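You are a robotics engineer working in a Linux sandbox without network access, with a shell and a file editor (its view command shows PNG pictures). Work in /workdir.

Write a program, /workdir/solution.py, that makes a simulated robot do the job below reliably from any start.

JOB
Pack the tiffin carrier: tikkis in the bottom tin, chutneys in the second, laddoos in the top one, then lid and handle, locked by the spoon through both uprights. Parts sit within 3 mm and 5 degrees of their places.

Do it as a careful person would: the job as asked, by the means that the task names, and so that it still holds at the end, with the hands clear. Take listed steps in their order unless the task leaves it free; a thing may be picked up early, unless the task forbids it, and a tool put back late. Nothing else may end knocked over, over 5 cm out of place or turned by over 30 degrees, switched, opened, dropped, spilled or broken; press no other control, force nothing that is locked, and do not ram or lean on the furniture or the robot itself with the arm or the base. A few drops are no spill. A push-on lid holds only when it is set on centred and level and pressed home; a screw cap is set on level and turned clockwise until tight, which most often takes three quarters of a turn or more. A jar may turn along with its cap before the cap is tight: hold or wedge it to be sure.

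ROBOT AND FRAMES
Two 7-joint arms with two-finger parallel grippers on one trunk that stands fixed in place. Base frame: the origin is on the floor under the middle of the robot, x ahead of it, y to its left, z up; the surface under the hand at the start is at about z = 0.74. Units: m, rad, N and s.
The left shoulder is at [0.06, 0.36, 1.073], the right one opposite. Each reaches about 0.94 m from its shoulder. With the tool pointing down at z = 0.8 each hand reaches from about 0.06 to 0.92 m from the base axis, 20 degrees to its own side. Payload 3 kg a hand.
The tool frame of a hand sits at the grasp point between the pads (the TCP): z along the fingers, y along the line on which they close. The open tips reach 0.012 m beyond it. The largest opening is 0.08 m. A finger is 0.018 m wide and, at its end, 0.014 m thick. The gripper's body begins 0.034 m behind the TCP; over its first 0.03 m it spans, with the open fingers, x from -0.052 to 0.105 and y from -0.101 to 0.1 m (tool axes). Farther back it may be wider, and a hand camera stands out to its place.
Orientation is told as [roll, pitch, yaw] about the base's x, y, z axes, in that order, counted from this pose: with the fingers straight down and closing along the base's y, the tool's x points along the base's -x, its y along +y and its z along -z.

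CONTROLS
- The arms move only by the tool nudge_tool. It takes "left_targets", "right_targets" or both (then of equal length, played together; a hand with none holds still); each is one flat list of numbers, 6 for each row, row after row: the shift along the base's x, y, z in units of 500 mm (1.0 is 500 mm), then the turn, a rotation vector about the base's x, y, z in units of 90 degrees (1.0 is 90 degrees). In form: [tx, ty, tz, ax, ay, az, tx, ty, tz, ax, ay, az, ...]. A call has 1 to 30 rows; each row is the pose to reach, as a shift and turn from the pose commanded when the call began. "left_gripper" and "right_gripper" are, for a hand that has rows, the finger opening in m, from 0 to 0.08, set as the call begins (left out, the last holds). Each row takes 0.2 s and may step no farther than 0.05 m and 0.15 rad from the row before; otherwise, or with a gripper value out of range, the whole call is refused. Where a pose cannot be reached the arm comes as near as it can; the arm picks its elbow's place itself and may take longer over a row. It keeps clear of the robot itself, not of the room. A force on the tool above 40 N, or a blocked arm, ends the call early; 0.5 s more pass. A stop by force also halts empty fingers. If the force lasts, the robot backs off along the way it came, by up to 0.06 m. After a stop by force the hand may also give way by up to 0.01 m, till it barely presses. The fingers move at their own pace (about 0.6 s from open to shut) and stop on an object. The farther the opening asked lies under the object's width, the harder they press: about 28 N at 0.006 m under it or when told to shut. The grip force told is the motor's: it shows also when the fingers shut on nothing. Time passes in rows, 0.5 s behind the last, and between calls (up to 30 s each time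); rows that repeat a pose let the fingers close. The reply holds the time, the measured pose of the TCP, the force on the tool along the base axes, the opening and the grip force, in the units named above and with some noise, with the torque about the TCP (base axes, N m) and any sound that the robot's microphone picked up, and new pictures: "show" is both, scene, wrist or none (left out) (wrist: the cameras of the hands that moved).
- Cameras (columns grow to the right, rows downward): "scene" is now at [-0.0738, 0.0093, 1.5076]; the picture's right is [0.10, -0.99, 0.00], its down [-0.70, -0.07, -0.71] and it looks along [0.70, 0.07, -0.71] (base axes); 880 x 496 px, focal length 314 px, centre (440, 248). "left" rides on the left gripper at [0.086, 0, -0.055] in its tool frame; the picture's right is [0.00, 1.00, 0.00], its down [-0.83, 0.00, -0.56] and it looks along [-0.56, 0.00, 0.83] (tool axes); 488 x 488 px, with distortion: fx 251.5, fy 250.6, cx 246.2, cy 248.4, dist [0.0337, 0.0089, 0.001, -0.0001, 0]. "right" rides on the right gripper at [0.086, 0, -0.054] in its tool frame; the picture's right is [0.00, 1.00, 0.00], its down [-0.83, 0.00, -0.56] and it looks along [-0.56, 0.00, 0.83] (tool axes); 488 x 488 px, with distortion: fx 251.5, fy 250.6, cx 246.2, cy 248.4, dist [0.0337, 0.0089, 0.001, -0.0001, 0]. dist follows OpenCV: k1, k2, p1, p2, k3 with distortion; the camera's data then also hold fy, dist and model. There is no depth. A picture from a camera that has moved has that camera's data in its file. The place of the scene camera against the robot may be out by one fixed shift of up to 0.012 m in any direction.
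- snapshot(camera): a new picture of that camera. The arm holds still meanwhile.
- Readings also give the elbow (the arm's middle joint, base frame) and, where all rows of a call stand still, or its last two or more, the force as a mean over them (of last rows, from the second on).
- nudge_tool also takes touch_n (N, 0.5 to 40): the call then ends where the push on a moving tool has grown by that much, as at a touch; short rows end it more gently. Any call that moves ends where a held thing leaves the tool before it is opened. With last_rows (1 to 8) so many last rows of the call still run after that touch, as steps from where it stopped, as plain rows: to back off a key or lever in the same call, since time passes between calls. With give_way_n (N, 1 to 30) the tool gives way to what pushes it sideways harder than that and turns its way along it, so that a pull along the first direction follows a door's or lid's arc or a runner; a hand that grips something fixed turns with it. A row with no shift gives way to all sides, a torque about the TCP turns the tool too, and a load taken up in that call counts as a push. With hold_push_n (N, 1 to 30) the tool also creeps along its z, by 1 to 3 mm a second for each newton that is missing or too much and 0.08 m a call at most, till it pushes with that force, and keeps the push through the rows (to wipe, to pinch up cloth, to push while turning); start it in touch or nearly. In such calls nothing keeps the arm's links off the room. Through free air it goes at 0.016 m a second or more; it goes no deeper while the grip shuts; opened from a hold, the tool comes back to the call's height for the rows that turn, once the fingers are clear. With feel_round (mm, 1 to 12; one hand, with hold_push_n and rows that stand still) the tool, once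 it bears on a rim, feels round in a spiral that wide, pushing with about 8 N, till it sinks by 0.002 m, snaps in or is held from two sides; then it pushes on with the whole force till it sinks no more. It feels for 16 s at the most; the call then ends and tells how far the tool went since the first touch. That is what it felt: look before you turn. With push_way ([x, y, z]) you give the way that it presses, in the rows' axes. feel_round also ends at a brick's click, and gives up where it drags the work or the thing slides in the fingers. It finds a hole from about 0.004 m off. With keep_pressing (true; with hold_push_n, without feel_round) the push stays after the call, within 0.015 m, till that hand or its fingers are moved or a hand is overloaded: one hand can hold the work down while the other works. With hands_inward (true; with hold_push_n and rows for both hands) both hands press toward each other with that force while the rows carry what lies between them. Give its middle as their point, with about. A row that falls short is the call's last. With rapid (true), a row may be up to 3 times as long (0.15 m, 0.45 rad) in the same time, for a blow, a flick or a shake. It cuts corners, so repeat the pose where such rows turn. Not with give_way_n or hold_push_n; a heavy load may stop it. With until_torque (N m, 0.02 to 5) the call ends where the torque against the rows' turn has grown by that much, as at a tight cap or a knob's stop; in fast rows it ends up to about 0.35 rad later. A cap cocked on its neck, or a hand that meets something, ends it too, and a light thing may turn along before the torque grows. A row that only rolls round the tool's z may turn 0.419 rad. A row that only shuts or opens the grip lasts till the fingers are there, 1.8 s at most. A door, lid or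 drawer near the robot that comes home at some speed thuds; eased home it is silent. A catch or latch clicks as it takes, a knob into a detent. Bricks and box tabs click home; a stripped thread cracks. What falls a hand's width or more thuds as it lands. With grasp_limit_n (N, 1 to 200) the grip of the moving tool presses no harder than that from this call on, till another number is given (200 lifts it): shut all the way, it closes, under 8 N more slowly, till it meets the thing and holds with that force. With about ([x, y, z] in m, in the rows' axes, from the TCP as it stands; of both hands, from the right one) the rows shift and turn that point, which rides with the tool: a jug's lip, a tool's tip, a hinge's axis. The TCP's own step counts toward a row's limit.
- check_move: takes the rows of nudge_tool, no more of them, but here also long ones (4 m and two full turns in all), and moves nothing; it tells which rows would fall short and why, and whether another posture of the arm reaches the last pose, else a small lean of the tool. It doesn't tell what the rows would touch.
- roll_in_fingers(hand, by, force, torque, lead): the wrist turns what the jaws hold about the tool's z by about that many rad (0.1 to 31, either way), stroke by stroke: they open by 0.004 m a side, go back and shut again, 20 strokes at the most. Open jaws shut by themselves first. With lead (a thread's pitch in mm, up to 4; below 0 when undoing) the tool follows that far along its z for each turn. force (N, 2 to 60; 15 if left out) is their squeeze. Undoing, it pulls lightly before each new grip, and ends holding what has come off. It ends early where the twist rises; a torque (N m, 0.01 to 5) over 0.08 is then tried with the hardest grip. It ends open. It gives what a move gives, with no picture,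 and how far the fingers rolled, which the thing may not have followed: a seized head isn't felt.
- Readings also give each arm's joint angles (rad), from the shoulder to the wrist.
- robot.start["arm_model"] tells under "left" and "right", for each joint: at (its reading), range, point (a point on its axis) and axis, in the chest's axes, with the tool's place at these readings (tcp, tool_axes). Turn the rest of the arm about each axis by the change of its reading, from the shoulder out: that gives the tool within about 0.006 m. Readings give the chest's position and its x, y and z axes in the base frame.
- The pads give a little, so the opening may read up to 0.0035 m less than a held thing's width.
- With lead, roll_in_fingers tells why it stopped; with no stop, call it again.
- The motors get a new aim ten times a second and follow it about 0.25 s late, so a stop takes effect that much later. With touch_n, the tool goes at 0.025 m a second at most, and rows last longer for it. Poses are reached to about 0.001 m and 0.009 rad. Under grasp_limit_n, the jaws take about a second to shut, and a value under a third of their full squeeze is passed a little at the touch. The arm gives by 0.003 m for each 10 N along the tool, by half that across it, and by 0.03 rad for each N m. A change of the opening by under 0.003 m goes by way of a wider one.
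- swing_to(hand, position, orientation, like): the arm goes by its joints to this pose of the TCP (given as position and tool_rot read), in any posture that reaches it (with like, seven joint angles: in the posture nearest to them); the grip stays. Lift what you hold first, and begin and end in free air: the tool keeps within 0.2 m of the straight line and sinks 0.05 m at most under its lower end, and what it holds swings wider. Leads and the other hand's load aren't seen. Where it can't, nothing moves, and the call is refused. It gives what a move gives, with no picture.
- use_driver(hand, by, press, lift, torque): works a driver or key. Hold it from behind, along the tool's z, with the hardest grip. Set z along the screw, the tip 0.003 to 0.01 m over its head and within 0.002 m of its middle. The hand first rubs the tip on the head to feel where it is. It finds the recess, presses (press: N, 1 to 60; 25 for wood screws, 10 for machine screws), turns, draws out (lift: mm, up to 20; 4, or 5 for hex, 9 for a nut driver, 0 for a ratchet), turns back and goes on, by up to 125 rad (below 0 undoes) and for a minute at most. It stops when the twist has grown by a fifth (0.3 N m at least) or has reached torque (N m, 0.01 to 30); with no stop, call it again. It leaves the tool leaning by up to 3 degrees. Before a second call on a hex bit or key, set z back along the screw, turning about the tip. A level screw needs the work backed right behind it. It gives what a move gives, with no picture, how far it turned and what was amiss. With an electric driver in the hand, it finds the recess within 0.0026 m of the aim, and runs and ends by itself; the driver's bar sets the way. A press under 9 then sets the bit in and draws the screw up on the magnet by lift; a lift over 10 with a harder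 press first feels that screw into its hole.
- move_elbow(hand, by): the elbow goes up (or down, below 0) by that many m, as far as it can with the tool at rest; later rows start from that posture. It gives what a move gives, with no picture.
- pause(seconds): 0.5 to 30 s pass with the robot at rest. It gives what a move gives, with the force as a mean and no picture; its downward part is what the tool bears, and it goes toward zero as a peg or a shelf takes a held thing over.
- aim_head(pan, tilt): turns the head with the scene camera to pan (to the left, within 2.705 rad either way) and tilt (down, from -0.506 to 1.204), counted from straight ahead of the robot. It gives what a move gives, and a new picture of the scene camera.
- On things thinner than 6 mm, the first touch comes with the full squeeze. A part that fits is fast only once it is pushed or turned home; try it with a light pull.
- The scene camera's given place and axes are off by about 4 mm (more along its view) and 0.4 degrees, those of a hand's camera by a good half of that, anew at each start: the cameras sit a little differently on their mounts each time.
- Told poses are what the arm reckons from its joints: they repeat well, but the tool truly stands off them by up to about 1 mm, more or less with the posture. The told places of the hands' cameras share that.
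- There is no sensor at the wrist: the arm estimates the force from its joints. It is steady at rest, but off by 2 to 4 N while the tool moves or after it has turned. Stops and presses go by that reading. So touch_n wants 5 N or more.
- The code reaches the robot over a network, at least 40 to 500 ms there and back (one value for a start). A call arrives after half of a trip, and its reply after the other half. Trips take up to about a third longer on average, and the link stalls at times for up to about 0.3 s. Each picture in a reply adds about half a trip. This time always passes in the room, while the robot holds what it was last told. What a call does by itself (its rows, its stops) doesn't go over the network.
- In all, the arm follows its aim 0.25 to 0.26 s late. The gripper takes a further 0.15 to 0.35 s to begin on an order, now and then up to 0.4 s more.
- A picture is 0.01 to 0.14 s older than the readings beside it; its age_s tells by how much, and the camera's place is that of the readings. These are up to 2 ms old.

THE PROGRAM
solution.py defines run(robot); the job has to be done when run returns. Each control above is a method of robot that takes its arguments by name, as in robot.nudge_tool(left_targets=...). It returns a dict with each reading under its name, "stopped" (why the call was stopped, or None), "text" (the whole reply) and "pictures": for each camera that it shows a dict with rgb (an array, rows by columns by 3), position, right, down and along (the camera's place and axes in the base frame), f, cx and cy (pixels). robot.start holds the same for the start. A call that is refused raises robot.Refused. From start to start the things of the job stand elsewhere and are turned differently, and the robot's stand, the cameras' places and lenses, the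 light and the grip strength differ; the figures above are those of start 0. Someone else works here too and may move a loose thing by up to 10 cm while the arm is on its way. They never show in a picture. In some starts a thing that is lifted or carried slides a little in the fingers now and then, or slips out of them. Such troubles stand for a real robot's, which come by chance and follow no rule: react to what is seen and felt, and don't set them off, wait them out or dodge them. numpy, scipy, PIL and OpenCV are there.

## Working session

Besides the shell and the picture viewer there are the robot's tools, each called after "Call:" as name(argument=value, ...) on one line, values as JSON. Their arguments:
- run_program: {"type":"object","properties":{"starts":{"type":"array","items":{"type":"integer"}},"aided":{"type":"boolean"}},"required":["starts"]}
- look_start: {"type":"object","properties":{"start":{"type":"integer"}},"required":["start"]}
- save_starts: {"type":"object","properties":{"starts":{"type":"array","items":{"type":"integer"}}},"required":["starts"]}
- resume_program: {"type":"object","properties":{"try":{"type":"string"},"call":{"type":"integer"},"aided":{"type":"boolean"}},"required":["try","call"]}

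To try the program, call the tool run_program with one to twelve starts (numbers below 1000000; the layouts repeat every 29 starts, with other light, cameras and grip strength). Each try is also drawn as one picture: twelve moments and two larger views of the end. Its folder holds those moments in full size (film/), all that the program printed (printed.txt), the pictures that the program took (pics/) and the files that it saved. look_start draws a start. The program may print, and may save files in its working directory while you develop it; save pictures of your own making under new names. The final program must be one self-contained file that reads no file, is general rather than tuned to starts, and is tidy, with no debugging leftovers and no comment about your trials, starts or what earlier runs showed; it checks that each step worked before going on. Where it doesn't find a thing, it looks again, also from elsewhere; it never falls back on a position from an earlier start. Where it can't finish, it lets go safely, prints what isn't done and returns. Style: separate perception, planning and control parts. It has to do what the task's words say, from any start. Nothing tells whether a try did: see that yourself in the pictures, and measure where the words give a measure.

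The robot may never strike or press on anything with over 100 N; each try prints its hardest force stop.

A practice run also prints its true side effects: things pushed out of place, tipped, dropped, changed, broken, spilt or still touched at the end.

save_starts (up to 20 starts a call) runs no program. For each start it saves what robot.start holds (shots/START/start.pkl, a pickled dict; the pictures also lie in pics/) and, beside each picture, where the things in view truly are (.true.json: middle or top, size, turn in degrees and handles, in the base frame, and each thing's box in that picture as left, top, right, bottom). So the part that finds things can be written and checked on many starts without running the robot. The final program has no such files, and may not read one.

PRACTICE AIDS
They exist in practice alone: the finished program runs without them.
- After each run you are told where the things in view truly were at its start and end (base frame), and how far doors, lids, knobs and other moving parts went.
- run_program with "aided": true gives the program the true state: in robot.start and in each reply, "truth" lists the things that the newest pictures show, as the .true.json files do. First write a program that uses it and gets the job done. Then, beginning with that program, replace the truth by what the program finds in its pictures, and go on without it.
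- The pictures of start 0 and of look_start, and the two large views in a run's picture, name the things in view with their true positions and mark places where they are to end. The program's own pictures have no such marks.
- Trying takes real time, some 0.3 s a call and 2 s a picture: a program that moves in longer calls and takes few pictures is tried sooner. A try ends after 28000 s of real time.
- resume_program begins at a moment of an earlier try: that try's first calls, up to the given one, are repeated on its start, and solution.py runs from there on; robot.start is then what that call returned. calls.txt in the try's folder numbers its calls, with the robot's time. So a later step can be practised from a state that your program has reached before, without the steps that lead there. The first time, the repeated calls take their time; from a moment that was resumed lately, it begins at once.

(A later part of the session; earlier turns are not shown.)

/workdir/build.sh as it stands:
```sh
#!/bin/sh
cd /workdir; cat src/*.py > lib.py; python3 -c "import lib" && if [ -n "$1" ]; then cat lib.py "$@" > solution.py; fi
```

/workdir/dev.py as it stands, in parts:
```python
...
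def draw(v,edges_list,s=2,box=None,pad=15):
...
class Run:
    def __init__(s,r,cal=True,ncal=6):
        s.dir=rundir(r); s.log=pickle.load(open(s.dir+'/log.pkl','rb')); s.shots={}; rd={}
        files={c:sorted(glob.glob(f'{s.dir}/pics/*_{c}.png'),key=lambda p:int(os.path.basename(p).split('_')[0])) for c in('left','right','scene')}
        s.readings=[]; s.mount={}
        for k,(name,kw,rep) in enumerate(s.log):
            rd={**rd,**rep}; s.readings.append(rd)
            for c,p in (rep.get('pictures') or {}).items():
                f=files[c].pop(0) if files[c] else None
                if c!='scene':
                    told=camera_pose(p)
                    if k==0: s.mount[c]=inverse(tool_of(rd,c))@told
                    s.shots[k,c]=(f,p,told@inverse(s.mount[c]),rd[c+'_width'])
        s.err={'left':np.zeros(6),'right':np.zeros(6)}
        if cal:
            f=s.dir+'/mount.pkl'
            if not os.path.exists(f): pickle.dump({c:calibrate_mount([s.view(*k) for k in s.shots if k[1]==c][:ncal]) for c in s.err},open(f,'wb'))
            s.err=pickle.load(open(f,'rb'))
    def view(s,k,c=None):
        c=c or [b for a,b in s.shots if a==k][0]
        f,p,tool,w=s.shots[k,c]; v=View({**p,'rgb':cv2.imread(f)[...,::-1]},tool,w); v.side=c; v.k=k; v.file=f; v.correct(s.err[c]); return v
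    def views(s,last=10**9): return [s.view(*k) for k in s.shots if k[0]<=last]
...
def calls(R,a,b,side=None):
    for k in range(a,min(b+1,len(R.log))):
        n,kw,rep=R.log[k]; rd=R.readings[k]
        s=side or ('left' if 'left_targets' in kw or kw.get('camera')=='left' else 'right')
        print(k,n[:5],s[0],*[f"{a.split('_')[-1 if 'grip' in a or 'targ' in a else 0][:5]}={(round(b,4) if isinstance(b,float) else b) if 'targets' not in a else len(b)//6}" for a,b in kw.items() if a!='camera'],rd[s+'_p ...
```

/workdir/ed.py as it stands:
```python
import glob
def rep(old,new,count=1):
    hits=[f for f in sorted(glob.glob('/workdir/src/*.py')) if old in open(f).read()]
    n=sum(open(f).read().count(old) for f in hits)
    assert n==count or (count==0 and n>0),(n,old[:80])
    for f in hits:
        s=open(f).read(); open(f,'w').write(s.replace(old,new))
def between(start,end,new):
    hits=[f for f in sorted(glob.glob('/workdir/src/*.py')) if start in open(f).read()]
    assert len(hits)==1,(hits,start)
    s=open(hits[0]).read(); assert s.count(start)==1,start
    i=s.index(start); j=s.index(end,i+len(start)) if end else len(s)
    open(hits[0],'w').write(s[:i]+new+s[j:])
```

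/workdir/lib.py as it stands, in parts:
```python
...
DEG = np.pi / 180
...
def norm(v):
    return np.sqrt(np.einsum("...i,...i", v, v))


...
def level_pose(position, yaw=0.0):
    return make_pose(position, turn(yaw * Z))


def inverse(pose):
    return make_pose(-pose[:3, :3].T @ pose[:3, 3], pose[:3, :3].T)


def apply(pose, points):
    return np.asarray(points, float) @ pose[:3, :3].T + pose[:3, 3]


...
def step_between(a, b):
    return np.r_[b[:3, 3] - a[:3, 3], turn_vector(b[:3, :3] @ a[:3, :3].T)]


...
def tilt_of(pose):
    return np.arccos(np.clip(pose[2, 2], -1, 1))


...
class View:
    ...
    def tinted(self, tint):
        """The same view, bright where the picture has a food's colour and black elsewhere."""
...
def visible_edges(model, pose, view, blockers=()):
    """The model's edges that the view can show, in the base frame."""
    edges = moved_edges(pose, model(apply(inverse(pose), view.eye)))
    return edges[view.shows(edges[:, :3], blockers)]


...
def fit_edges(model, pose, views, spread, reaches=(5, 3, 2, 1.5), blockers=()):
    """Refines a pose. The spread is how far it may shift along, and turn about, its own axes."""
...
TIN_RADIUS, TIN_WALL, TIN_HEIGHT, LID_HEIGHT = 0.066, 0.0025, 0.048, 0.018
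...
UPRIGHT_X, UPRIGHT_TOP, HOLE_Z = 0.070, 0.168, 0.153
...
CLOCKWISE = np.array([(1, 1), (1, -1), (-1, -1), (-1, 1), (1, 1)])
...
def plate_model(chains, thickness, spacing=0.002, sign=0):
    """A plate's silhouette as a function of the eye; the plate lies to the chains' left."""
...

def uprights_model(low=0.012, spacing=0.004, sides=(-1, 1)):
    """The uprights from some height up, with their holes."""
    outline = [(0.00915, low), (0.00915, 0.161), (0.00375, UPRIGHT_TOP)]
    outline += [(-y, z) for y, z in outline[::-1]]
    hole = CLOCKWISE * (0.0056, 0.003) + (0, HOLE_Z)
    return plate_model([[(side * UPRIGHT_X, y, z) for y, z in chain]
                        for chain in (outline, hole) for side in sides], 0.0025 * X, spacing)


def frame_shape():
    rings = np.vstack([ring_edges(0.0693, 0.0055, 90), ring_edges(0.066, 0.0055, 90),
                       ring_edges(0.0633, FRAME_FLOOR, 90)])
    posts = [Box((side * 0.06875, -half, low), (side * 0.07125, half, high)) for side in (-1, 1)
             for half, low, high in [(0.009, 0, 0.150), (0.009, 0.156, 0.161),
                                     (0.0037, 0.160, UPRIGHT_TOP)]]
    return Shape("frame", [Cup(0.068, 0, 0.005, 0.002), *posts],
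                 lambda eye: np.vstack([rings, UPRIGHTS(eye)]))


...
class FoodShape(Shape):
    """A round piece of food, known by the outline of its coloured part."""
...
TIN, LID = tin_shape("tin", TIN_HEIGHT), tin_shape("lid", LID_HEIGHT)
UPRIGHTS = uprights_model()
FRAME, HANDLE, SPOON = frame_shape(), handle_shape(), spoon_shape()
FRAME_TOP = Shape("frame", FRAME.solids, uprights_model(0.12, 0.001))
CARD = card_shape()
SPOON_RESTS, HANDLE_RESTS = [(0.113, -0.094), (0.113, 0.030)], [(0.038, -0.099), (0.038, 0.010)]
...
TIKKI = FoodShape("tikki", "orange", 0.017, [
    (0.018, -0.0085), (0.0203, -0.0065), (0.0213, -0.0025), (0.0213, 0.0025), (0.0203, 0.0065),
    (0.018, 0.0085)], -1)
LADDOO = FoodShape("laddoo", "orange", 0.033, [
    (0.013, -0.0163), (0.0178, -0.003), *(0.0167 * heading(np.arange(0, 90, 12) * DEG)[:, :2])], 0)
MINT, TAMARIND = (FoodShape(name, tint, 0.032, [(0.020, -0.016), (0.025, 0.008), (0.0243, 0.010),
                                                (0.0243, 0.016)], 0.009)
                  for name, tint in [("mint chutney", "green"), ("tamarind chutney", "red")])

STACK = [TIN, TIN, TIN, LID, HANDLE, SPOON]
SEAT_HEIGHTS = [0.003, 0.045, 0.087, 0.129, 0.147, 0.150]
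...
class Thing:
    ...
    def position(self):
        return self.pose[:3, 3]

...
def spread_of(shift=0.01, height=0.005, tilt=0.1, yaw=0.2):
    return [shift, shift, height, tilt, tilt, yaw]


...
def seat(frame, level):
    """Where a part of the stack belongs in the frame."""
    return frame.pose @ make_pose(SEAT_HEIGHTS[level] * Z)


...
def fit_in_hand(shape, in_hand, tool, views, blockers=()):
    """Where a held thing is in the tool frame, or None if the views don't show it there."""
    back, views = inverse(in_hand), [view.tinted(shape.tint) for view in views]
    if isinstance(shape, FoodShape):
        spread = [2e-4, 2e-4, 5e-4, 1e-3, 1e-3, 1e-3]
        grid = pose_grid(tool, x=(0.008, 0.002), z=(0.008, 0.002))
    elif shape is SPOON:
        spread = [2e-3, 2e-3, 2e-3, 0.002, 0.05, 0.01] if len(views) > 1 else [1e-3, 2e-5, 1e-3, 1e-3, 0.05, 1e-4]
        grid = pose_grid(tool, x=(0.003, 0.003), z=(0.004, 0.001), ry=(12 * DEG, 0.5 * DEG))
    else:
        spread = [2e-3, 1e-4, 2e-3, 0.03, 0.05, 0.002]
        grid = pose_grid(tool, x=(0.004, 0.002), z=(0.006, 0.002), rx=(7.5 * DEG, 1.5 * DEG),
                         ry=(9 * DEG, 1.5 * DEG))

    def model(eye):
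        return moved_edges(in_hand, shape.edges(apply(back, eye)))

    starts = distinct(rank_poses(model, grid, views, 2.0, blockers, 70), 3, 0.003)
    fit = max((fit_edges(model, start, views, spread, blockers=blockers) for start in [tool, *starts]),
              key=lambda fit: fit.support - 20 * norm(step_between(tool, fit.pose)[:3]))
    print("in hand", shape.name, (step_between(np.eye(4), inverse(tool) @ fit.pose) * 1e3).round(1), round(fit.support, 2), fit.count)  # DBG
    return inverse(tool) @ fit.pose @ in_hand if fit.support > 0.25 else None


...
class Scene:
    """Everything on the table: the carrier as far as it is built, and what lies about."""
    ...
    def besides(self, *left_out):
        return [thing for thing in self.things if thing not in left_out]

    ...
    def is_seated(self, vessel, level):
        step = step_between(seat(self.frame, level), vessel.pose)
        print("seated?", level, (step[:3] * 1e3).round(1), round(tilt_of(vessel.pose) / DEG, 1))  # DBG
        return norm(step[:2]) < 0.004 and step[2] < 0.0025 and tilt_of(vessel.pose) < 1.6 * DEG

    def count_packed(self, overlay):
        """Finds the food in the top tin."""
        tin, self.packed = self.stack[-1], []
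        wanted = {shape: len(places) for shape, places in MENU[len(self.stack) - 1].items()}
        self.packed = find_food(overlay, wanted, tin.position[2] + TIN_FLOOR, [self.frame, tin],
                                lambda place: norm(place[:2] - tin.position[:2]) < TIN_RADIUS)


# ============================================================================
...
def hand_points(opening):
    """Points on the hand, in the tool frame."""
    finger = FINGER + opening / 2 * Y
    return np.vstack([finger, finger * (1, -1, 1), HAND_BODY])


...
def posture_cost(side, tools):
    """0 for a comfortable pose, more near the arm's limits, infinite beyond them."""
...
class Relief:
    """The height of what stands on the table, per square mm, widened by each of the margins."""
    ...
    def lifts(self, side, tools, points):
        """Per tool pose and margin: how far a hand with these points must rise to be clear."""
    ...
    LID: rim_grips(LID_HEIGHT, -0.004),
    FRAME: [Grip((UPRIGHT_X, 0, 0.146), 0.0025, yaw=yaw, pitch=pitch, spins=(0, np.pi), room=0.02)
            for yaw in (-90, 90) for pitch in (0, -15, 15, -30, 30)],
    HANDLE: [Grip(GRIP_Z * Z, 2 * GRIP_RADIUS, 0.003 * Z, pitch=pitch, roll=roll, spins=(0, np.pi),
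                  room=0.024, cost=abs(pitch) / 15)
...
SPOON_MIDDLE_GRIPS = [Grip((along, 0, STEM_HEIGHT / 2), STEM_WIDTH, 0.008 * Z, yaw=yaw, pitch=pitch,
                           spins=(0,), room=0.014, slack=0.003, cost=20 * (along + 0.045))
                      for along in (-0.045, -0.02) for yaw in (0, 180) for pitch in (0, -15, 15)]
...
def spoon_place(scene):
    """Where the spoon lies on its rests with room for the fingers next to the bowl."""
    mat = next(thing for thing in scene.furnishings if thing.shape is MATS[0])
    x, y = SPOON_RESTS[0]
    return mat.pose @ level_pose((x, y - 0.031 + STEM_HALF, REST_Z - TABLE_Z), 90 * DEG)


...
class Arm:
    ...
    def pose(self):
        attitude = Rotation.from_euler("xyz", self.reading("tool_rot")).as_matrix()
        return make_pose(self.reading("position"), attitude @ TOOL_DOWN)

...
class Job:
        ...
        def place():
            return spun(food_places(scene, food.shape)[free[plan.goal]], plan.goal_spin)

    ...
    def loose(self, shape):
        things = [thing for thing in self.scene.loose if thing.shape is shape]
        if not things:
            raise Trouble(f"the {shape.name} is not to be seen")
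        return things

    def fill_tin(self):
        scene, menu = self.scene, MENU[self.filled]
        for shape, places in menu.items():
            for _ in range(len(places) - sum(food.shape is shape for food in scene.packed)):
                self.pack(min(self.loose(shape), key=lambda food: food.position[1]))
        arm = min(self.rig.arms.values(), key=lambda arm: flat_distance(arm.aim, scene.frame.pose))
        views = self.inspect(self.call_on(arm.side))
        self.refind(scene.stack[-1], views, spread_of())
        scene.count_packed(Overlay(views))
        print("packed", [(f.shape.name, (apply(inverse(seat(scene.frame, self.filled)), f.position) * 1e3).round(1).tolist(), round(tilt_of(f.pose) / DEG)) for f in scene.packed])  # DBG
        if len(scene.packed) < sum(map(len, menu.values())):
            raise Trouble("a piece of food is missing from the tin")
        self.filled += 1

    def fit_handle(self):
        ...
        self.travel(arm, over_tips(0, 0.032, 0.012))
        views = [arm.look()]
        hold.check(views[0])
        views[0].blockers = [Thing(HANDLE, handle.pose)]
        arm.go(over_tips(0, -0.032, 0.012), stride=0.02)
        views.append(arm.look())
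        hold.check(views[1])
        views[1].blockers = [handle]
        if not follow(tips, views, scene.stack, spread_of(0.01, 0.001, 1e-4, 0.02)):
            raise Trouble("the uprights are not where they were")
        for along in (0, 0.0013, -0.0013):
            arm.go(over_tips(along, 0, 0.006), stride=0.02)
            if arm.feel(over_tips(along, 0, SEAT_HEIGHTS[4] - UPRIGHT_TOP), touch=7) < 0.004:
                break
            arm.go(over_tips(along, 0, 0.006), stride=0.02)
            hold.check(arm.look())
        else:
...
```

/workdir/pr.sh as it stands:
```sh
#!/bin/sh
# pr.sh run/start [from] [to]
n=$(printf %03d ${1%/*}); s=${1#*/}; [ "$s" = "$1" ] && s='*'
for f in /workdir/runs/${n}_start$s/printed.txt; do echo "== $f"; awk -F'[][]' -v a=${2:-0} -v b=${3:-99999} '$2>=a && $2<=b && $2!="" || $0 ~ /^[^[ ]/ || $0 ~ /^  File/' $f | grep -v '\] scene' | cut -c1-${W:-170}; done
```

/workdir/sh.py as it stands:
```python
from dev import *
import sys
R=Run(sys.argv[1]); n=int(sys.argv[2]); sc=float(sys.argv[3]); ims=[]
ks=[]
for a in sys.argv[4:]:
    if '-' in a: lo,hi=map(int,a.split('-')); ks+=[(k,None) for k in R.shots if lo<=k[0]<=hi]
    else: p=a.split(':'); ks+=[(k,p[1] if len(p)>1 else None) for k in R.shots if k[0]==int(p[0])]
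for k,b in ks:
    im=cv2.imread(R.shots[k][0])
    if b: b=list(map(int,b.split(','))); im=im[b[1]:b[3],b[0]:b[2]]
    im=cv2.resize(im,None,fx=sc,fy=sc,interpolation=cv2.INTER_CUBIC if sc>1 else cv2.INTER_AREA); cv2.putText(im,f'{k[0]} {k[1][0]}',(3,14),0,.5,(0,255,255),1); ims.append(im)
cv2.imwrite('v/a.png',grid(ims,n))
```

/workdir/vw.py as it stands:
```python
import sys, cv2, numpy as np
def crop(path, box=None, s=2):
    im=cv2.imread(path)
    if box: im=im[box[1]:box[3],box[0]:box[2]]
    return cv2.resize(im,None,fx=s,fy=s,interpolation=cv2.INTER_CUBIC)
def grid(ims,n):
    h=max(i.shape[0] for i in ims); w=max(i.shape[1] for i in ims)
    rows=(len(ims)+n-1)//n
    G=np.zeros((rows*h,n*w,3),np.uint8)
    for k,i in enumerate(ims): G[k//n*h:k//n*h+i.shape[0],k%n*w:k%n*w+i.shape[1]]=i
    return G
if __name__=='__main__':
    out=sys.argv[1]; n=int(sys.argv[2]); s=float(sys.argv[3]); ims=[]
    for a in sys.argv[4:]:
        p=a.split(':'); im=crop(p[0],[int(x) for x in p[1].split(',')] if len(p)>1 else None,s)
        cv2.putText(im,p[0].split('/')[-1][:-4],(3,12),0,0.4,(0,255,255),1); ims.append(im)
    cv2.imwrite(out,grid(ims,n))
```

```bash
cd /workdir && ./pr.sh 11 195 325 | grep 'follow frame'; python3 - <<'E'
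from dev import *
R=Run('11'); calls(R,211,215); calls(R,310,314)
for k in (210,213,219,253,309,314,319,324):
    print(k,[(t['name'][-6:],t['centre'],t['yaw'],t['tilt'],t['foot_top_z']) for t in R.log[k][2]['truth'] if 'handle' in t['name'] or 'frame' in t['name']])
E
python3 sh.py 11 3 1 65 208 210 213 219 324
```

```text
[198] follow frame [ 0.9  0.2 -0.1  0.5  0.3  6.6] 0.68 202
[210] follow frame [-1.5  0.4  1.5 -0.   0.  23.2] 0.48 250
[219] follow frame [ -1.    0.7  -0.1  -1.   -0.6 -19.6] 0.63 158
[250] follow frame [-0.9 -0.8  1.5 -0.   0.  27.7] 0.48 250
[259] follow frame [ 0.2 -0.  -0.  -0.2 -0.8 -0.1] 0.64 179
[309] follow frame [  6.1  -0.    1.5  -0.    0.  -65.3] 0.44 258
211 nudge r targe=5 [0.6046, 0.1267, 0.9577] [0.004, -0.01, 1.599] w 0.0158 41.8 F [-1.4, 1.3, -2.5]  
212 nudge r touch=7 targe=3 [0.6055, 0.1267, 0.9311] [0.0, -0.014, 1.594] w 0.0158 42.4 F [3.0, 0.7, -0.1]  
213 snaps r [0.6055, 0.1267, 0.9311] [0.0, -0.014, 1.594] w 0.0158 42.4 F [3.0, 0.7, -0.1]  
214 nudge r grasp=200 gripp=0.02 targe=1 [0.6054, 0.1268, 0.9306] [0.0, -0.012, 1.602] w 0.0198 0.1 F [0.4, 0.9, -0.2]  
215 nudge r targe=5 [0.6051, 0.1266, 0.9708] [0.0, -0.012, 1.602] w 0.0198 0.1 F [0.2, 0.0, -0.1]  
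310 nudge r targe=5 [0.6119, 0.1276, 0.958] [-0.007, -0.009, 1.529] w 0.0158 41.8 F [-0.4, 0.6, -1.9]  
311 nudge r touch=7 targe=3 [0.6123, 0.127, 0.9469] [-0.006, -0.01, 1.528] w 0.0158 42.0 F [-0.6, -1.7, -2.3] stopped in row 2 (right hand): the force on the tool changed by as much as was a 
312 nudge r touch=7 targe=2 [0.6123, 0.1268, 0.946] [-0.005, -0.014, 1.527] w 0.0158 42.1 F [-0.7, 0.7, -0.3] stopped in row 2 (right hand): the force on the tool changed by as much as was a 
313 nudge r targe=3 [0.6113, 0.1279, 0.9586] [-0.007, -0.004, 1.518] w 0.0158 41.7 F [2.0, 1.5, -2.1]  
314 snaps r [0.6113, 0.1279, 0.9586] [-0.007, -0.004, 1.518] w 0.0158 41.7 F [2.0, 1.5, -2.1]  
210 [(' frame', [0.605, 0.128, 0.824], -90.0, 0, [0.74, 0.908]), ('handle', [0.638, 0.127, 0.943], -89.0, 1, [0.919, 0.967])]
213 [(' frame', [0.605, 0.128, 0.824], -90.0, 0, [0.74, 0.908]), ('handle', [0.605, 0.127, 0.912], -89.0, 1, [0.887, 0.937])]
219 [(' frame', [0.605, 0.128, 0.824], -89.0, 0, [0.74, 0.908]), ('handle', [0.605, 0.127, 0.91], -89.0, 0, [0.887, 0.933])]
253 [(' frame', [0.605, 0.128, 0.824], -89.0, 0, [0.74, 0.908]), ('handle', [0.605, 0.127, 0.911], -88.0, 1, [0.886, 0.936])]
309 [(' frame', [0.605, 0.128, 0.824], -89.0, 0, [0.74, 0.908]), ('handle', [0.637, 0.129, 0.943], -89.0, 1, [0.919, 0.967])]
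314 [(' frame', [0.605, 0.128, 0.824], -89.0, 0, [0.74, 0.908]), ('handle', [0.61, 0.128, 0.94], -93.0, 5, [0.913, 0.966])]
319 [(' frame', [0.605, 0.128, 0.824], -89.0, 0, [0.74, 0.908]), ('handle', [0.611, 0.13, 0.939], -93.0, 2, [0.914, 0.964])]
324 [(' frame', [0.605, 0.128, 0.824], -89.0, 0, [0.74, 0.908]), ('handle', [0.611, 0.129, 0.94], -92.0, 7, [0.909, 0.972])]
```

View /workdir/v/a.png

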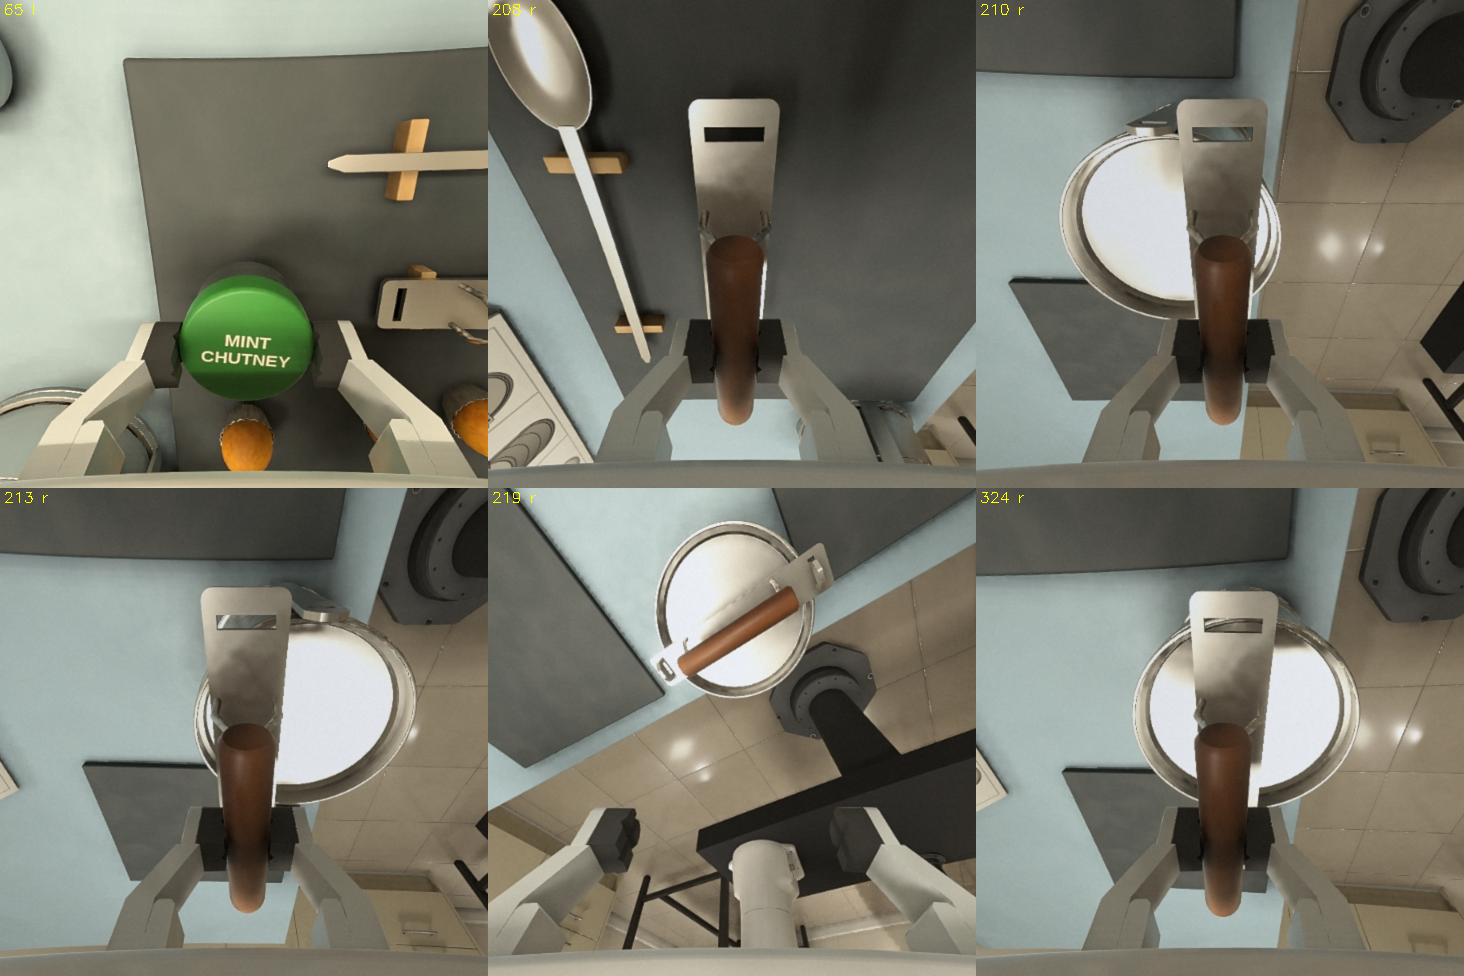

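```bash
cd /workdir && python3 - <<'E'
s=open('dev.py').read()
s=s.replace("        s.readings=[]; s.mount={}\n","        s.readings=[]; s.mount={}\n        for c in files: files[c]=files[c][max(0,len(files[c])-sum(c in (e[2].get('pictures') or {}) for e in s.log)):]\n")
open('dev.py','w').write(s)
E
cat > t13.py <<'E'
from dev import *
R=Run('11'); ims=[]
for k,sh,name,kg in ((65,MINT,'mint',63),(79,TAMARIND,'tamar',77),(120,LADDOO,'laddoo',118),(151,LADDOO,'laddoo',149),(24,TIKKI,'tikki',22)):
    v=R.view(k); tv=v.tinted(sh.tint)
    t=min([t for t in R.log[k][2]['truth'] if name in t['name']],key=lambda t:norm(t['centre']-v.tool[:3,3]))
    print(k,t['tilt'],t['size'],apply(inverse(v.tool),t['centre'])*1e3)
    e=visible_edges(sh.edges,level_pose(t['centre']),v)
    ims.append(draw(v,[e],2.4,(170,250,325,410))); ims.append(draw(tv,[e],2.4,(170,250,325,410)))
cv2.imwrite('v/a.png',grid(ims[:8],4))
for k in (60,72,88,92): print(k,[(t['name'][:5],t['centre'],t['tilt']) for t in R.log[k][2]['truth'] if 'chut' in t['name']])
for k in (36,178): print(k,[(t['name'][:7],t['centre'],t['tilt']) for t in R.log[k][2]['truth'] if norm(np.array(t['centre'][:2])-(0.605,0.128))<0.06])
E
python3 t13.py
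```

```text
65 0 [0.05, 0.05, 0.032] [-1.9448 -0.4048 17.8101]
79 0 [0.05, 0.05, 0.032] [-3.6619 -1.2115 17.1829]
120 0 [0.036, 0.036, 0.033] [-0.569   0.7193  5.4028]
151 0 [0.036, 0.036, 0.033] [ 2.5986 -0.5113  5.238 ]
24 31 [0.043, 0.042, 0.017] [-6.4596 -0.2149  8.0476]
60 [('mint ', [0.768, -0.013, 0.768], 0), ('tamar', [0.879, 0.122, 0.756], 0)]
72 [('mint ', [0.605, 0.152, 0.804], 0), ('tamar', [0.879, 0.122, 0.756], 0)]
88 [('mint ', [0.605, 0.152, 0.804], 0), ('tamar', [0.604, 0.099, 0.804], 0)]
92 [('mint ', [0.605, 0.152, 0.804], 0), ('tamar', [0.604, 0.099, 0.804], 0)]
36 [('tiffin ', [0.605, 0.128, 0.824], 0), ('tiffin ', [0.605, 0.127, 0.767], 0), ('fried t', [0.629, 0.153, 0.754], 0), ('fried t', [0.582, 0.102, 0.754], 0), ('fried t', [0.629, 0.104, 0.754], 0), ('fried t', [0.583, 0.151, 0.754], 0)]
178 [('tiffin ', [0.605, 0.128, 0.824], 0), ('tiffin ', [0.605, 0.127, 0.851], 0), ('tiffin ', [0.605, 0.127, 0.809], 0), ('tiffin ', [0.605, 0.127, 0.767], 0), ('fried t', [0.629, 0.153, 0.754], 0), ('laddoo', [0.627, 0.149, 0.846], 0), ('fried t', [0.582, 0.102, 0.754], 0), ('laddoo', [0.582, 0.104, 0.846], 0), ('fried t', [0.629, 0.104, 0.754], 0), ('laddoo', [0.582, 0.151, 0.846], 0), ('fried t', [0.583, 0.151, 0.754], 0), ('laddoo', [0.63, 0.105, 0.846], 0), ('mint ch', [0.605, 0.152, 0.804], 0), ('tamarin', [0.604, 0.099, 0.804], 0)]
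```

View /workdir/v/a.png

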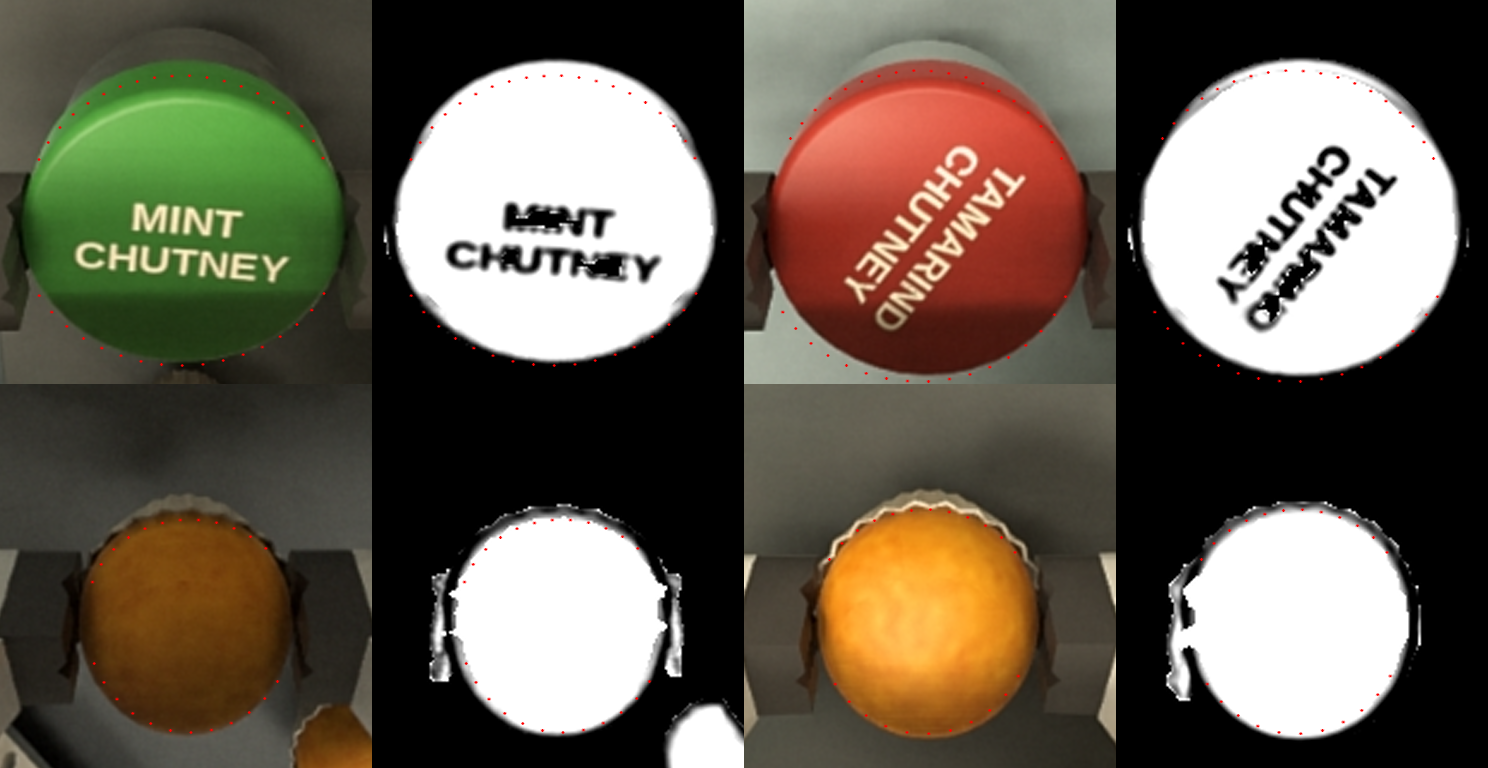

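```bash
cd /workdir && python3 - <<'E'
from ed import *
between('MINT, TAMARIND = (FoodShape','STACK = [','''MINT, TAMARIND = (FoodShape(name, tint, 0.032, [
    (0.020, -0.016), (0.0243, 0.0055), (0.025, 0.008), (0.0245, 0.0145), (0.0232, 0.016)], 0.005)
    for name, tint in [("mint chutney", "green"), ("tamarind chutney", "red")])

''')
rep('''    fit = max((fit_edges(model, start, views, spread, blockers=blockers) for start in [tool, *starts]),
              key=lambda fit: fit.support - 20 * norm(step_between(tool, fit.pose)[:3]))
''','''    fits = [fit_edges(model, start, views, spread, blockers=blockers) for start in [tool, *starts]]
    fit = max(fits, key=lambda fit: fit.support + 0.15 * (fit is fits[0])
              - 15 * norm(step_between(tool, fit.pose)[:3]))
''')
between('def uprights_model(','def frame_shape','''def uprights_model(low):
    """The uprights from some height up, with their holes."""
    def model(chains, spacing):
        return plate_model([[(side * UPRIGHT_X, y, z) for y, z in chain]
                            for chain in chains for side in (-1, 1)], 0.0025 * X, spacing)

    half = 0.00915
    sides = model([[(half, low), (half, 0.145)], [(-half, 0.145), (-half, low)]], 0.004)
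    tip = [(half, 0.145), (half, 0.161), (0.00375, UPRIGHT_TOP)]
    tips = model([tip + [(-y, z) for y, z in tip[::-1]], CLOCKWISE * (0.0056, 0.003) + (0, HOLE_Z)],
                 0.0015)
    return lambda eye: np.vstack([sides(eye), tips(eye)])


''')
rep('UPRIGHTS = uprights_model()','UPRIGHTS = uprights_model(0.012)')
rep('uprights_model(0.12, 0.001)','uprights_model(0.12)')
rep('spread_of(0.01, 0.001, 1e-4, 0.02)','spread_of(0.01, 0.001, 1e-4, 1e-4)')
rep('''yaw=yaw, pitch=pitch,
                           spins=(0,), room=0.014, slack=0.003, cost=20 * (along + 0.045))
                      for along in (-0.045, -0.02) for yaw in (0, 180) for pitch in (0, -15, 15)]''','''yaw=yaw, roll=roll,
                           spins=(0,), room=0.012, slack=0.003, cost=20 * (along + 0.04))
                      for along in (-0.04, -0.02) for yaw in (0, 180)
                      for roll in (0, -8, 8, -16, 16, -24, 24, -32, 32)]''')
rep('x, y = SPOON_RESTS[0]','x, y = HANDLE_RESTS[0]')
rep('Where the spoon lies on its rests with','Where the spoon can lie on the handle\'s rests, with')
rep('tilt_of(vessel.pose) < 1.6 * DEG','tilt_of(vessel.pose) < (1.6 if level < 4 else 4) * DEG')
rep('''lambda place: norm(place[:2] - tin.position[:2]) < TIN_RADIUS)
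''','''lambda place: norm(place[:2] - tin.position[:2]) < TIN_RADIUS)
        print("packed", [(f.shape.name, (apply(inverse(seat(self.frame, len(self.stack) - 1)), f.position) * 1e3).round(1).tolist(), round(tilt_of(f.pose) / DEG)) for f in self.packed])  # DBG
''')
between('        print("packed", [(f.shape.name, (apply(inverse(seat(scene.frame','        if len(scene.packed)','')
E
./build.sh rec.py; python3 - <<'E'
from dev import *
for s in range(29):
    T=[]
    for f in glob.glob(f'shots/{s}/pics/*scene*.true.json'):
        j=json.load(open(f)); T+=j if isinstance(j,list) else j.get('things',[])
    h=[t for t in T if 'handle' in t['name']]
    if h: print(s,h[0]['centre'][:2],h[0]['yaw'],round(norm(np.array(h[0]['centre'][:2])-(0.06,-0.36)),3),end=' | ')
E
```

```text
0 [0.751, -0.325] -83.0 0.692 | 1 [0.759, -0.168] -89.0 0.725 | 2 [0.797, -0.207] -92.0 0.753 | 3 [0.75, -0.205] -90.0 0.707 | 4 [0.737, -0.22] -89.0 0.691 | 5 [0.743, -0.268] -95.0 0.689 | 6 [0.752, -0.279] -87.0 0.697 | 7 [0.747, -0.216] -93.0 0.702 | 8 [0.75, -0.105] -90.0 0.736 | 9 [0.757, -0.205] -89.0 0.714 | 10 [0.75, -0.105] -90.0 0.736 | 11 [0.75, -0.255] -90.0 0.698 | 12 [0.75, -0.305] -90.0 0.692 | 13 [0.748, -0.313] -87.0 0.69 | 14 [0.776, -0.175] -90.0 0.74 | 15 [0.75, -0.105] -90.0 0.736 | 16 [0.754, -0.219] -91.0 0.708 | 17 [0.752, -0.115] -92.0 0.734 | 18 [0.75, -0.205] -90.0 0.707 | 19 [0.789, -0.152] -89.0 0.758 | 20 [0.735, -0.27] -94.0 0.681 | 21 [0.748, -0.157] -88.0 0.717 | 22 [0.747, -0.217] -92.0 0.702 | 23 [0.75, -0.305] -90.0 0.692 | 24 [0.753, -0.218] -83.0 0.707 | 25 [0.75, -0.205] -90.0 0.707 | 26 [0.744, -0.213] -90.0 0.7 | 27 [0.745, -0.267] -92.0 0.691 | 28 [0.767, -0.207] -89.0 0.723 | 
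```

```bash
cd /workdir && sed -n '1,3p;$p' runs/011_start1/calls.txt; grep -n '' runs/011_start1/calls.txt | sed -n '196,202p;296,302p'
```

```text
1 2.0 s nudge_tool
2 2.3 s snapshot
3 2.6 s snapshot
452 925.5 s nudge_tool
196:196 440.9 s nudge_tool
197:197 442.9 s nudge_tool
198:198 444.0 s nudge_tool
199:199 445.8 s nudge_tool
200:200 446.0 s snapshot
201:201 450.1 s nudge_tool
202:202 450.3 s snapshot
296:296 642.1 s nudge_tool
297:297 642.3 s snapshot
298:298 645.0 s nudge_tool
299:299 645.2 s snapshot
300:300 649.6 s nudge_tool
301:301 653.9 s nudge_tool
302:302 654.1 s snapshot
```

Call:
resume_program(try="011_start1", call=299, aided=true)

```text
start 1: the program ran to its end; ended at 924 s after 131 calls; force stops 0; side effects: none; picture: runs/012_start1/film.png
truly, at the start (base frame, m): tiffin frame middle [0.627, 0.173, 0.824], turned -86.0 degrees; tiffin tin middle [0.626, 0.357, 0.776], turned -92.0 degrees; tiffin tin middle [0.622, 0.608, 0.774], turned -79.0 degrees; tiffin tin middle [0.791, 0.352, 0.776], turned -92.0 degrees; shallow tiffin lid middle [0.853, 0.55, 0.761], turned -145.0 degrees; fried tikki middle [0.557, -0.014, 0.757], turned 164.0 degrees; laddoo middle [0.657, -0.014, 0.768], turned 97.0 degrees; fried tikki middle [0.604, -0.087, 0.76], turned -39.0 degrees; laddoo middle [0.675, -0.108, 0.768], turned 166.0 degrees; fried tikki middle [0.604, -0.163, 0.76], turned 11.0 degrees; laddoo middle [0.677, -0.162, 0.768], turned -89.0 degrees; fried tikki middle [0.605, -0.239, 0.76], turned 61.0 degrees; laddoo middle [0.678, -0.238, 0.768], turned -89.0 degrees; mint chutney middle [0.768, -0.013, 0.768], turned -96.0 degrees; tamarind chutney middle [0.879, 0.122, 0.756], turned 137.0 degrees; carrying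 handle middle [0.759, -0.168, 0.787], turned -89.0 degrees
truly, at the end (base frame, m): tiffin frame middle [0.605, 0.128, 0.824], turned -90.0 degrees; tiffin tin middle [0.604, 0.127, 0.851], turned -131.0 degrees; tiffin tin middle [0.605, 0.127, 0.809], turned -172.0 degrees; tiffin tin middle [0.605, 0.127, 0.767], turned -161.0 degrees; shallow tiffin lid middle [0.604, 0.128, 0.878], turned -109.0 degrees; carrying handle middle [0.606, 0.127, 0.91], turned -89.0 degrees; locking spoon middle [0.834, -0.166, 0.763], turned -89.0 degrees; tin board middle [0.71, 0.437, 0.746], turned -92.0 degrees
.723, -0.124, 0.74], 0), ('mat', [0.709, 0.438, 0.74], 0), ('card', [0.963, 0.117, 0.74], 0)]
[119] take spoon right cost 4.2 lean 8 raised 0.0022696650121361017 drop 0.0
[121] follow spoon [ 0.8  8.3 -0.1 -4.9 -1.8 -0.7] 0.45 223
[124] width 0.0 32.4
[124] Trouble: the spoon is not in the fingers
```

```bash
cd /workdir; W=130 ./pr.sh 12 | head -70
```

```text
== /workdir/runs/012_start1/printed.txt
[15] on lid handle [ -0.3  -2.1 150.9 176.3  40.1 -23.2] 0.07 1147
[15] seated? 3 [-1.5 -0.5 -1.1] 0.5
[16] take handle right cost 0.1 lean 0 raised 0.0 drop 0.0
[18] follow handle [-0.5  0.9  1.  -5.8 -0.  -2.3] 0.81 313
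[21] width 0.0158 41.7
[23] in hand handle [-0.1 -0.  -0.  -0.6 -7.1  0.4] 0.74 189
[25] in hand handle [-0.1  0.   1.2  0.8  3.3 -0.1] 0.72 191
[27] in hand handle [-0.1  0.   0.1  2.1  0.6  0.8] 0.65 192
[27] follow frame [ 0.1  0.1 -0.2 -0.  -0.   0. ] 0.47 124
[30] in hand handle [-0.1  0.  -0.1 -8.1  9.5  0. ] 0.68 180
[36] follow frame [ -0.2  -0.2  -0.1  -0.7  -1.5 -16.1] 0.58 308
[36] follow handle [  1.    0.    0.   20.6 -11.6  -3.8] 0.64 589
[36] seated? 4 [ 0.9 -0.3  0.1] 0.5
[36] Trouble: no hand can get at the spoon
[55] on lid handle [ -0.4   0.3 146.9 -13.2  -7.7  13.6] 0.62 1066
[55] on lid spoon [-28.8  -1.7 152.5   0.   -1.9   2.1] 0.18 817
[55] seated? 4 [-0.3 -0.4 -0.1] 0.9
[55] Trouble: no hand can get at the spoon
[74] seated? 2 [-1.2 -0.2 10.7] 0.5
[75] take tin left cost 0.0 lean 0 raised 0.0 drop 0.0
[77] follow tin [-0.8 -0.6  0.2 -8.3  1.8 -0.1] 0.34 271
[77] Trouble: the tin is not where it was
[96] seated? 2 [-1.4 -0.1 10.8] 0.3
[97] take tin left cost 0.0 lean 0 raised 0.0 drop 0.0
[99] follow tin [-0.7 -0.6  0.1 -6.9  1.   0.1] 0.34 268
[99] Trouble: the tin is not where it was
[118] on lid handle [ -0.6   0.2 147.3 -11.4   1.7  15.1] 0.6 1055
[118] on lid spoon [-36.   -1.5 153.2  -0.9  -1.9   2.2] 0.17 822
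[118] seated? 4 [-0.2 -0.6  0.3] 0.7
[119] take spoon right cost 4.2 lean 8 raised 0.0022696650121361017 drop 0.0
[121] follow spoon [ 0.8  8.3 -0.1 -4.9 -1.8 -0.7] 0.45 223
[124] width 0.0 32.4
[124] Trouble: the spoon is not in the fingers
```

```bash
cd /workdir && cat > t13.py <<'E'
from dev import *
R=Run('12'); V=[v for v in R.views(118) if v.k>103]; S=Scene(V)
sp=S.loose[0]; print(sp.shape.name,sp.pose, S.furnishings[0].pose)
rel=Relief(S.besides(sp)); goal=spoon_place(S); print(goal)
for g in SPOON_MIDDLE_GRIPS[:9]+SPOON_MIDDLE_GRIPS[18:27]:
    T=np.array([sp.pose@g.tool,goal@g.tool]); print(posture_cost('right',T).round(1),(rel.lifts('right',T,hand_points(g.opening))*1e3).round(0).tolist())
v=R.view(121); calls(R,121,124)
cv2.imwrite('v/a.png',draw(v,[visible_edges(SPOON.edges,sp.pose,v)],2))
E
python3 t13.py
```

```text
on lid handle [ -0.6   0.2 147.3 -11.4   1.7  15.1] 0.6 1055
on lid spoon [-36.   -1.5 153.2  -0.9  -1.9   2.2] 0.17 822
seated? 4 [-0.2 -0.6  0.3] 0.7
spoon [[ 0.0109  0.9999  0.      0.5637]
 [-0.9999  0.0109  0.     -0.0658]
 [ 0.      0.      1.      0.752 ]
 [ 0.      0.      0.      1.    ]] [[ 0.9999 -0.0105 -0.      0.7233]
 [ 0.0105  0.9999  0.     -0.124 ]
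 [ 0.     -0.      1.      0.74  ]
 [ 0.      0.      0.      1.    ]]
[[-0.0105 -0.9999 -0.      0.7617]
 [ 0.9999 -0.0105  0.     -0.1631]
 [-0.     -0.      1.      0.764 ]
 [ 0.      0.      0.      1.    ]]
[inf 0.1] [[79.0, 79.0, 79.0, 79.0, 83.0, 84.0, 125.0], [-8.0, -8.0, -8.0, -8.0, 4.0, 4.0, 4.0]]
[inf 0.1] [[87.0, 87.0, 87.0, 107.0, 124.0, 129.0, 129.0], [-5.0, -5.0, -5.0, -5.0, 7.0, 7.0, 7.0]]
[inf 0.1] [[79.0, 79.0, 79.0, 80.0, 80.0, 81.0, 92.0], [-5.0, -5.0, -5.0, -5.0, 7.0, 7.0, 7.0]]
[inf 0.1] [[129.0, 134.0, 134.0, 134.0, 134.0, 134.0, 134.0], [-2.0, -2.0, -2.0, -2.0, 10.0, 10.0, 10.0]]
[inf 1.9] [[78.0, 78.0, 79.0, 79.0, 80.0, 82.0, 85.0], [-2.0, -2.0, -2.0, -2.0, 10.0, 10.0, 10.0]]
[inf 0.1] [[139.0, 139.0, 139.0, 139.0, 139.0, 139.0, 139.0], [1.0, 1.0, 1.0, 1.0, 13.0, 13.0, 13.0]]
[inf inf] [[76.0, 77.0, 77.0, 79.0, 81.0, 83.0, 89.0], [1.0, 1.0, 1.0, 1.0, 13.0, 13.0, 13.0]]
[inf 0.1] [[146.0, 146.0, 146.0, 146.0, 146.0, 146.0, 146.0], [5.0, 5.0, 5.0, 5.0, 16.0, 16.0, 16.0]]
[inf inf] [[5.0, 74.0, 74.0, 77.0, 79.0, 82.0, 89.0], [9.0, 9.0, 9.0, 12.0, 16.0, 16.0, 17.0]]
[inf 0.1] [[79.0, 79.0, 79.0, 79.0, 83.0, 84.0, 102.0], [-8.0, -8.0, -8.0, -8.0, -8.0, -8.0, -8.0]]
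[inf 0.1] [[87.0, 87.0, 87.0, 98.0, 98.0, 105.0, 129.0], [-5.0, -5.0, -5.0, -5.0, -5.0, -5.0, -5.0]]
[inf 0.2] [[2.0, 2.0, 76.0, 76.0, 77.0, 78.0, 92.0], [-5.0, -5.0, -5.0, -5.0, -5.0, -5.0, -5.0]]
[inf 0.1] [[103.0, 106.0, 106.0, 110.0, 110.0, 110.0, 134.0], [-2.0, -2.0, -2.0, -2.0, -2.0, -2.0, -2.0]]
[inf 2.3] [[1.0, 1.0, 1.0, 1.0, 74.0, 77.0, 82.0], [-2.0, -2.0, -2.0, -2.0, -2.0, -2.0, -2.0]]
[inf 0.1] [[116.0, 116.0, 116.0, 116.0, 116.0, 116.0, 139.0], [1.0, 1.0, 1.0, 1.0, 1.0, 1.0, 1.0]]
[inf inf] [[1.0, 1.0, 1.0, 1.0, 1.0, 74.0, 81.0], [1.0, 1.0, 1.0, 1.0, 1.0, 1.0, 2.0]]
[inf 0.1] [[122.0, 122.0, 122.0, 122.0, 122.0, 122.0, 146.0], [5.0, 5.0, 5.0, 5.0, 5.0, 5.0, 5.0]]
[inf inf] [[5.0, 5.0, 5.0, 5.0, 5.0, 10.0, 79.0], [5.0, 5.0, 5.0, 5.0, 5.0, 7.0, 17.0]]
121 snaps r [0.5622, -0.0459, 0.8369] [-0.136, 0.002, 1.579] w 0.0497 0.0 F [0.5, 1.2, 1.9]  
122 nudge r gripp=0.02 targe=5 [0.5629, -0.037, 0.7953] [-0.141, 0.002, 1.58] w 0.0198 0.0 F [2.4, -0.3, 2.2]  
123 nudge r touch=9 targe=3 [0.563, -0.0371, 0.7635] [-0.141, 0.002, 1.58] w 0.0198 0.1 F [0.7, 0.1, -0.1]  
124 nudge r grasp=200 gripp=0 targe=1 [0.5636, -0.0372, 0.7646] [-0.143, 0.002, 1.58] w 0.0 32.4 F [0.5, 0.1, 0.4]  
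```

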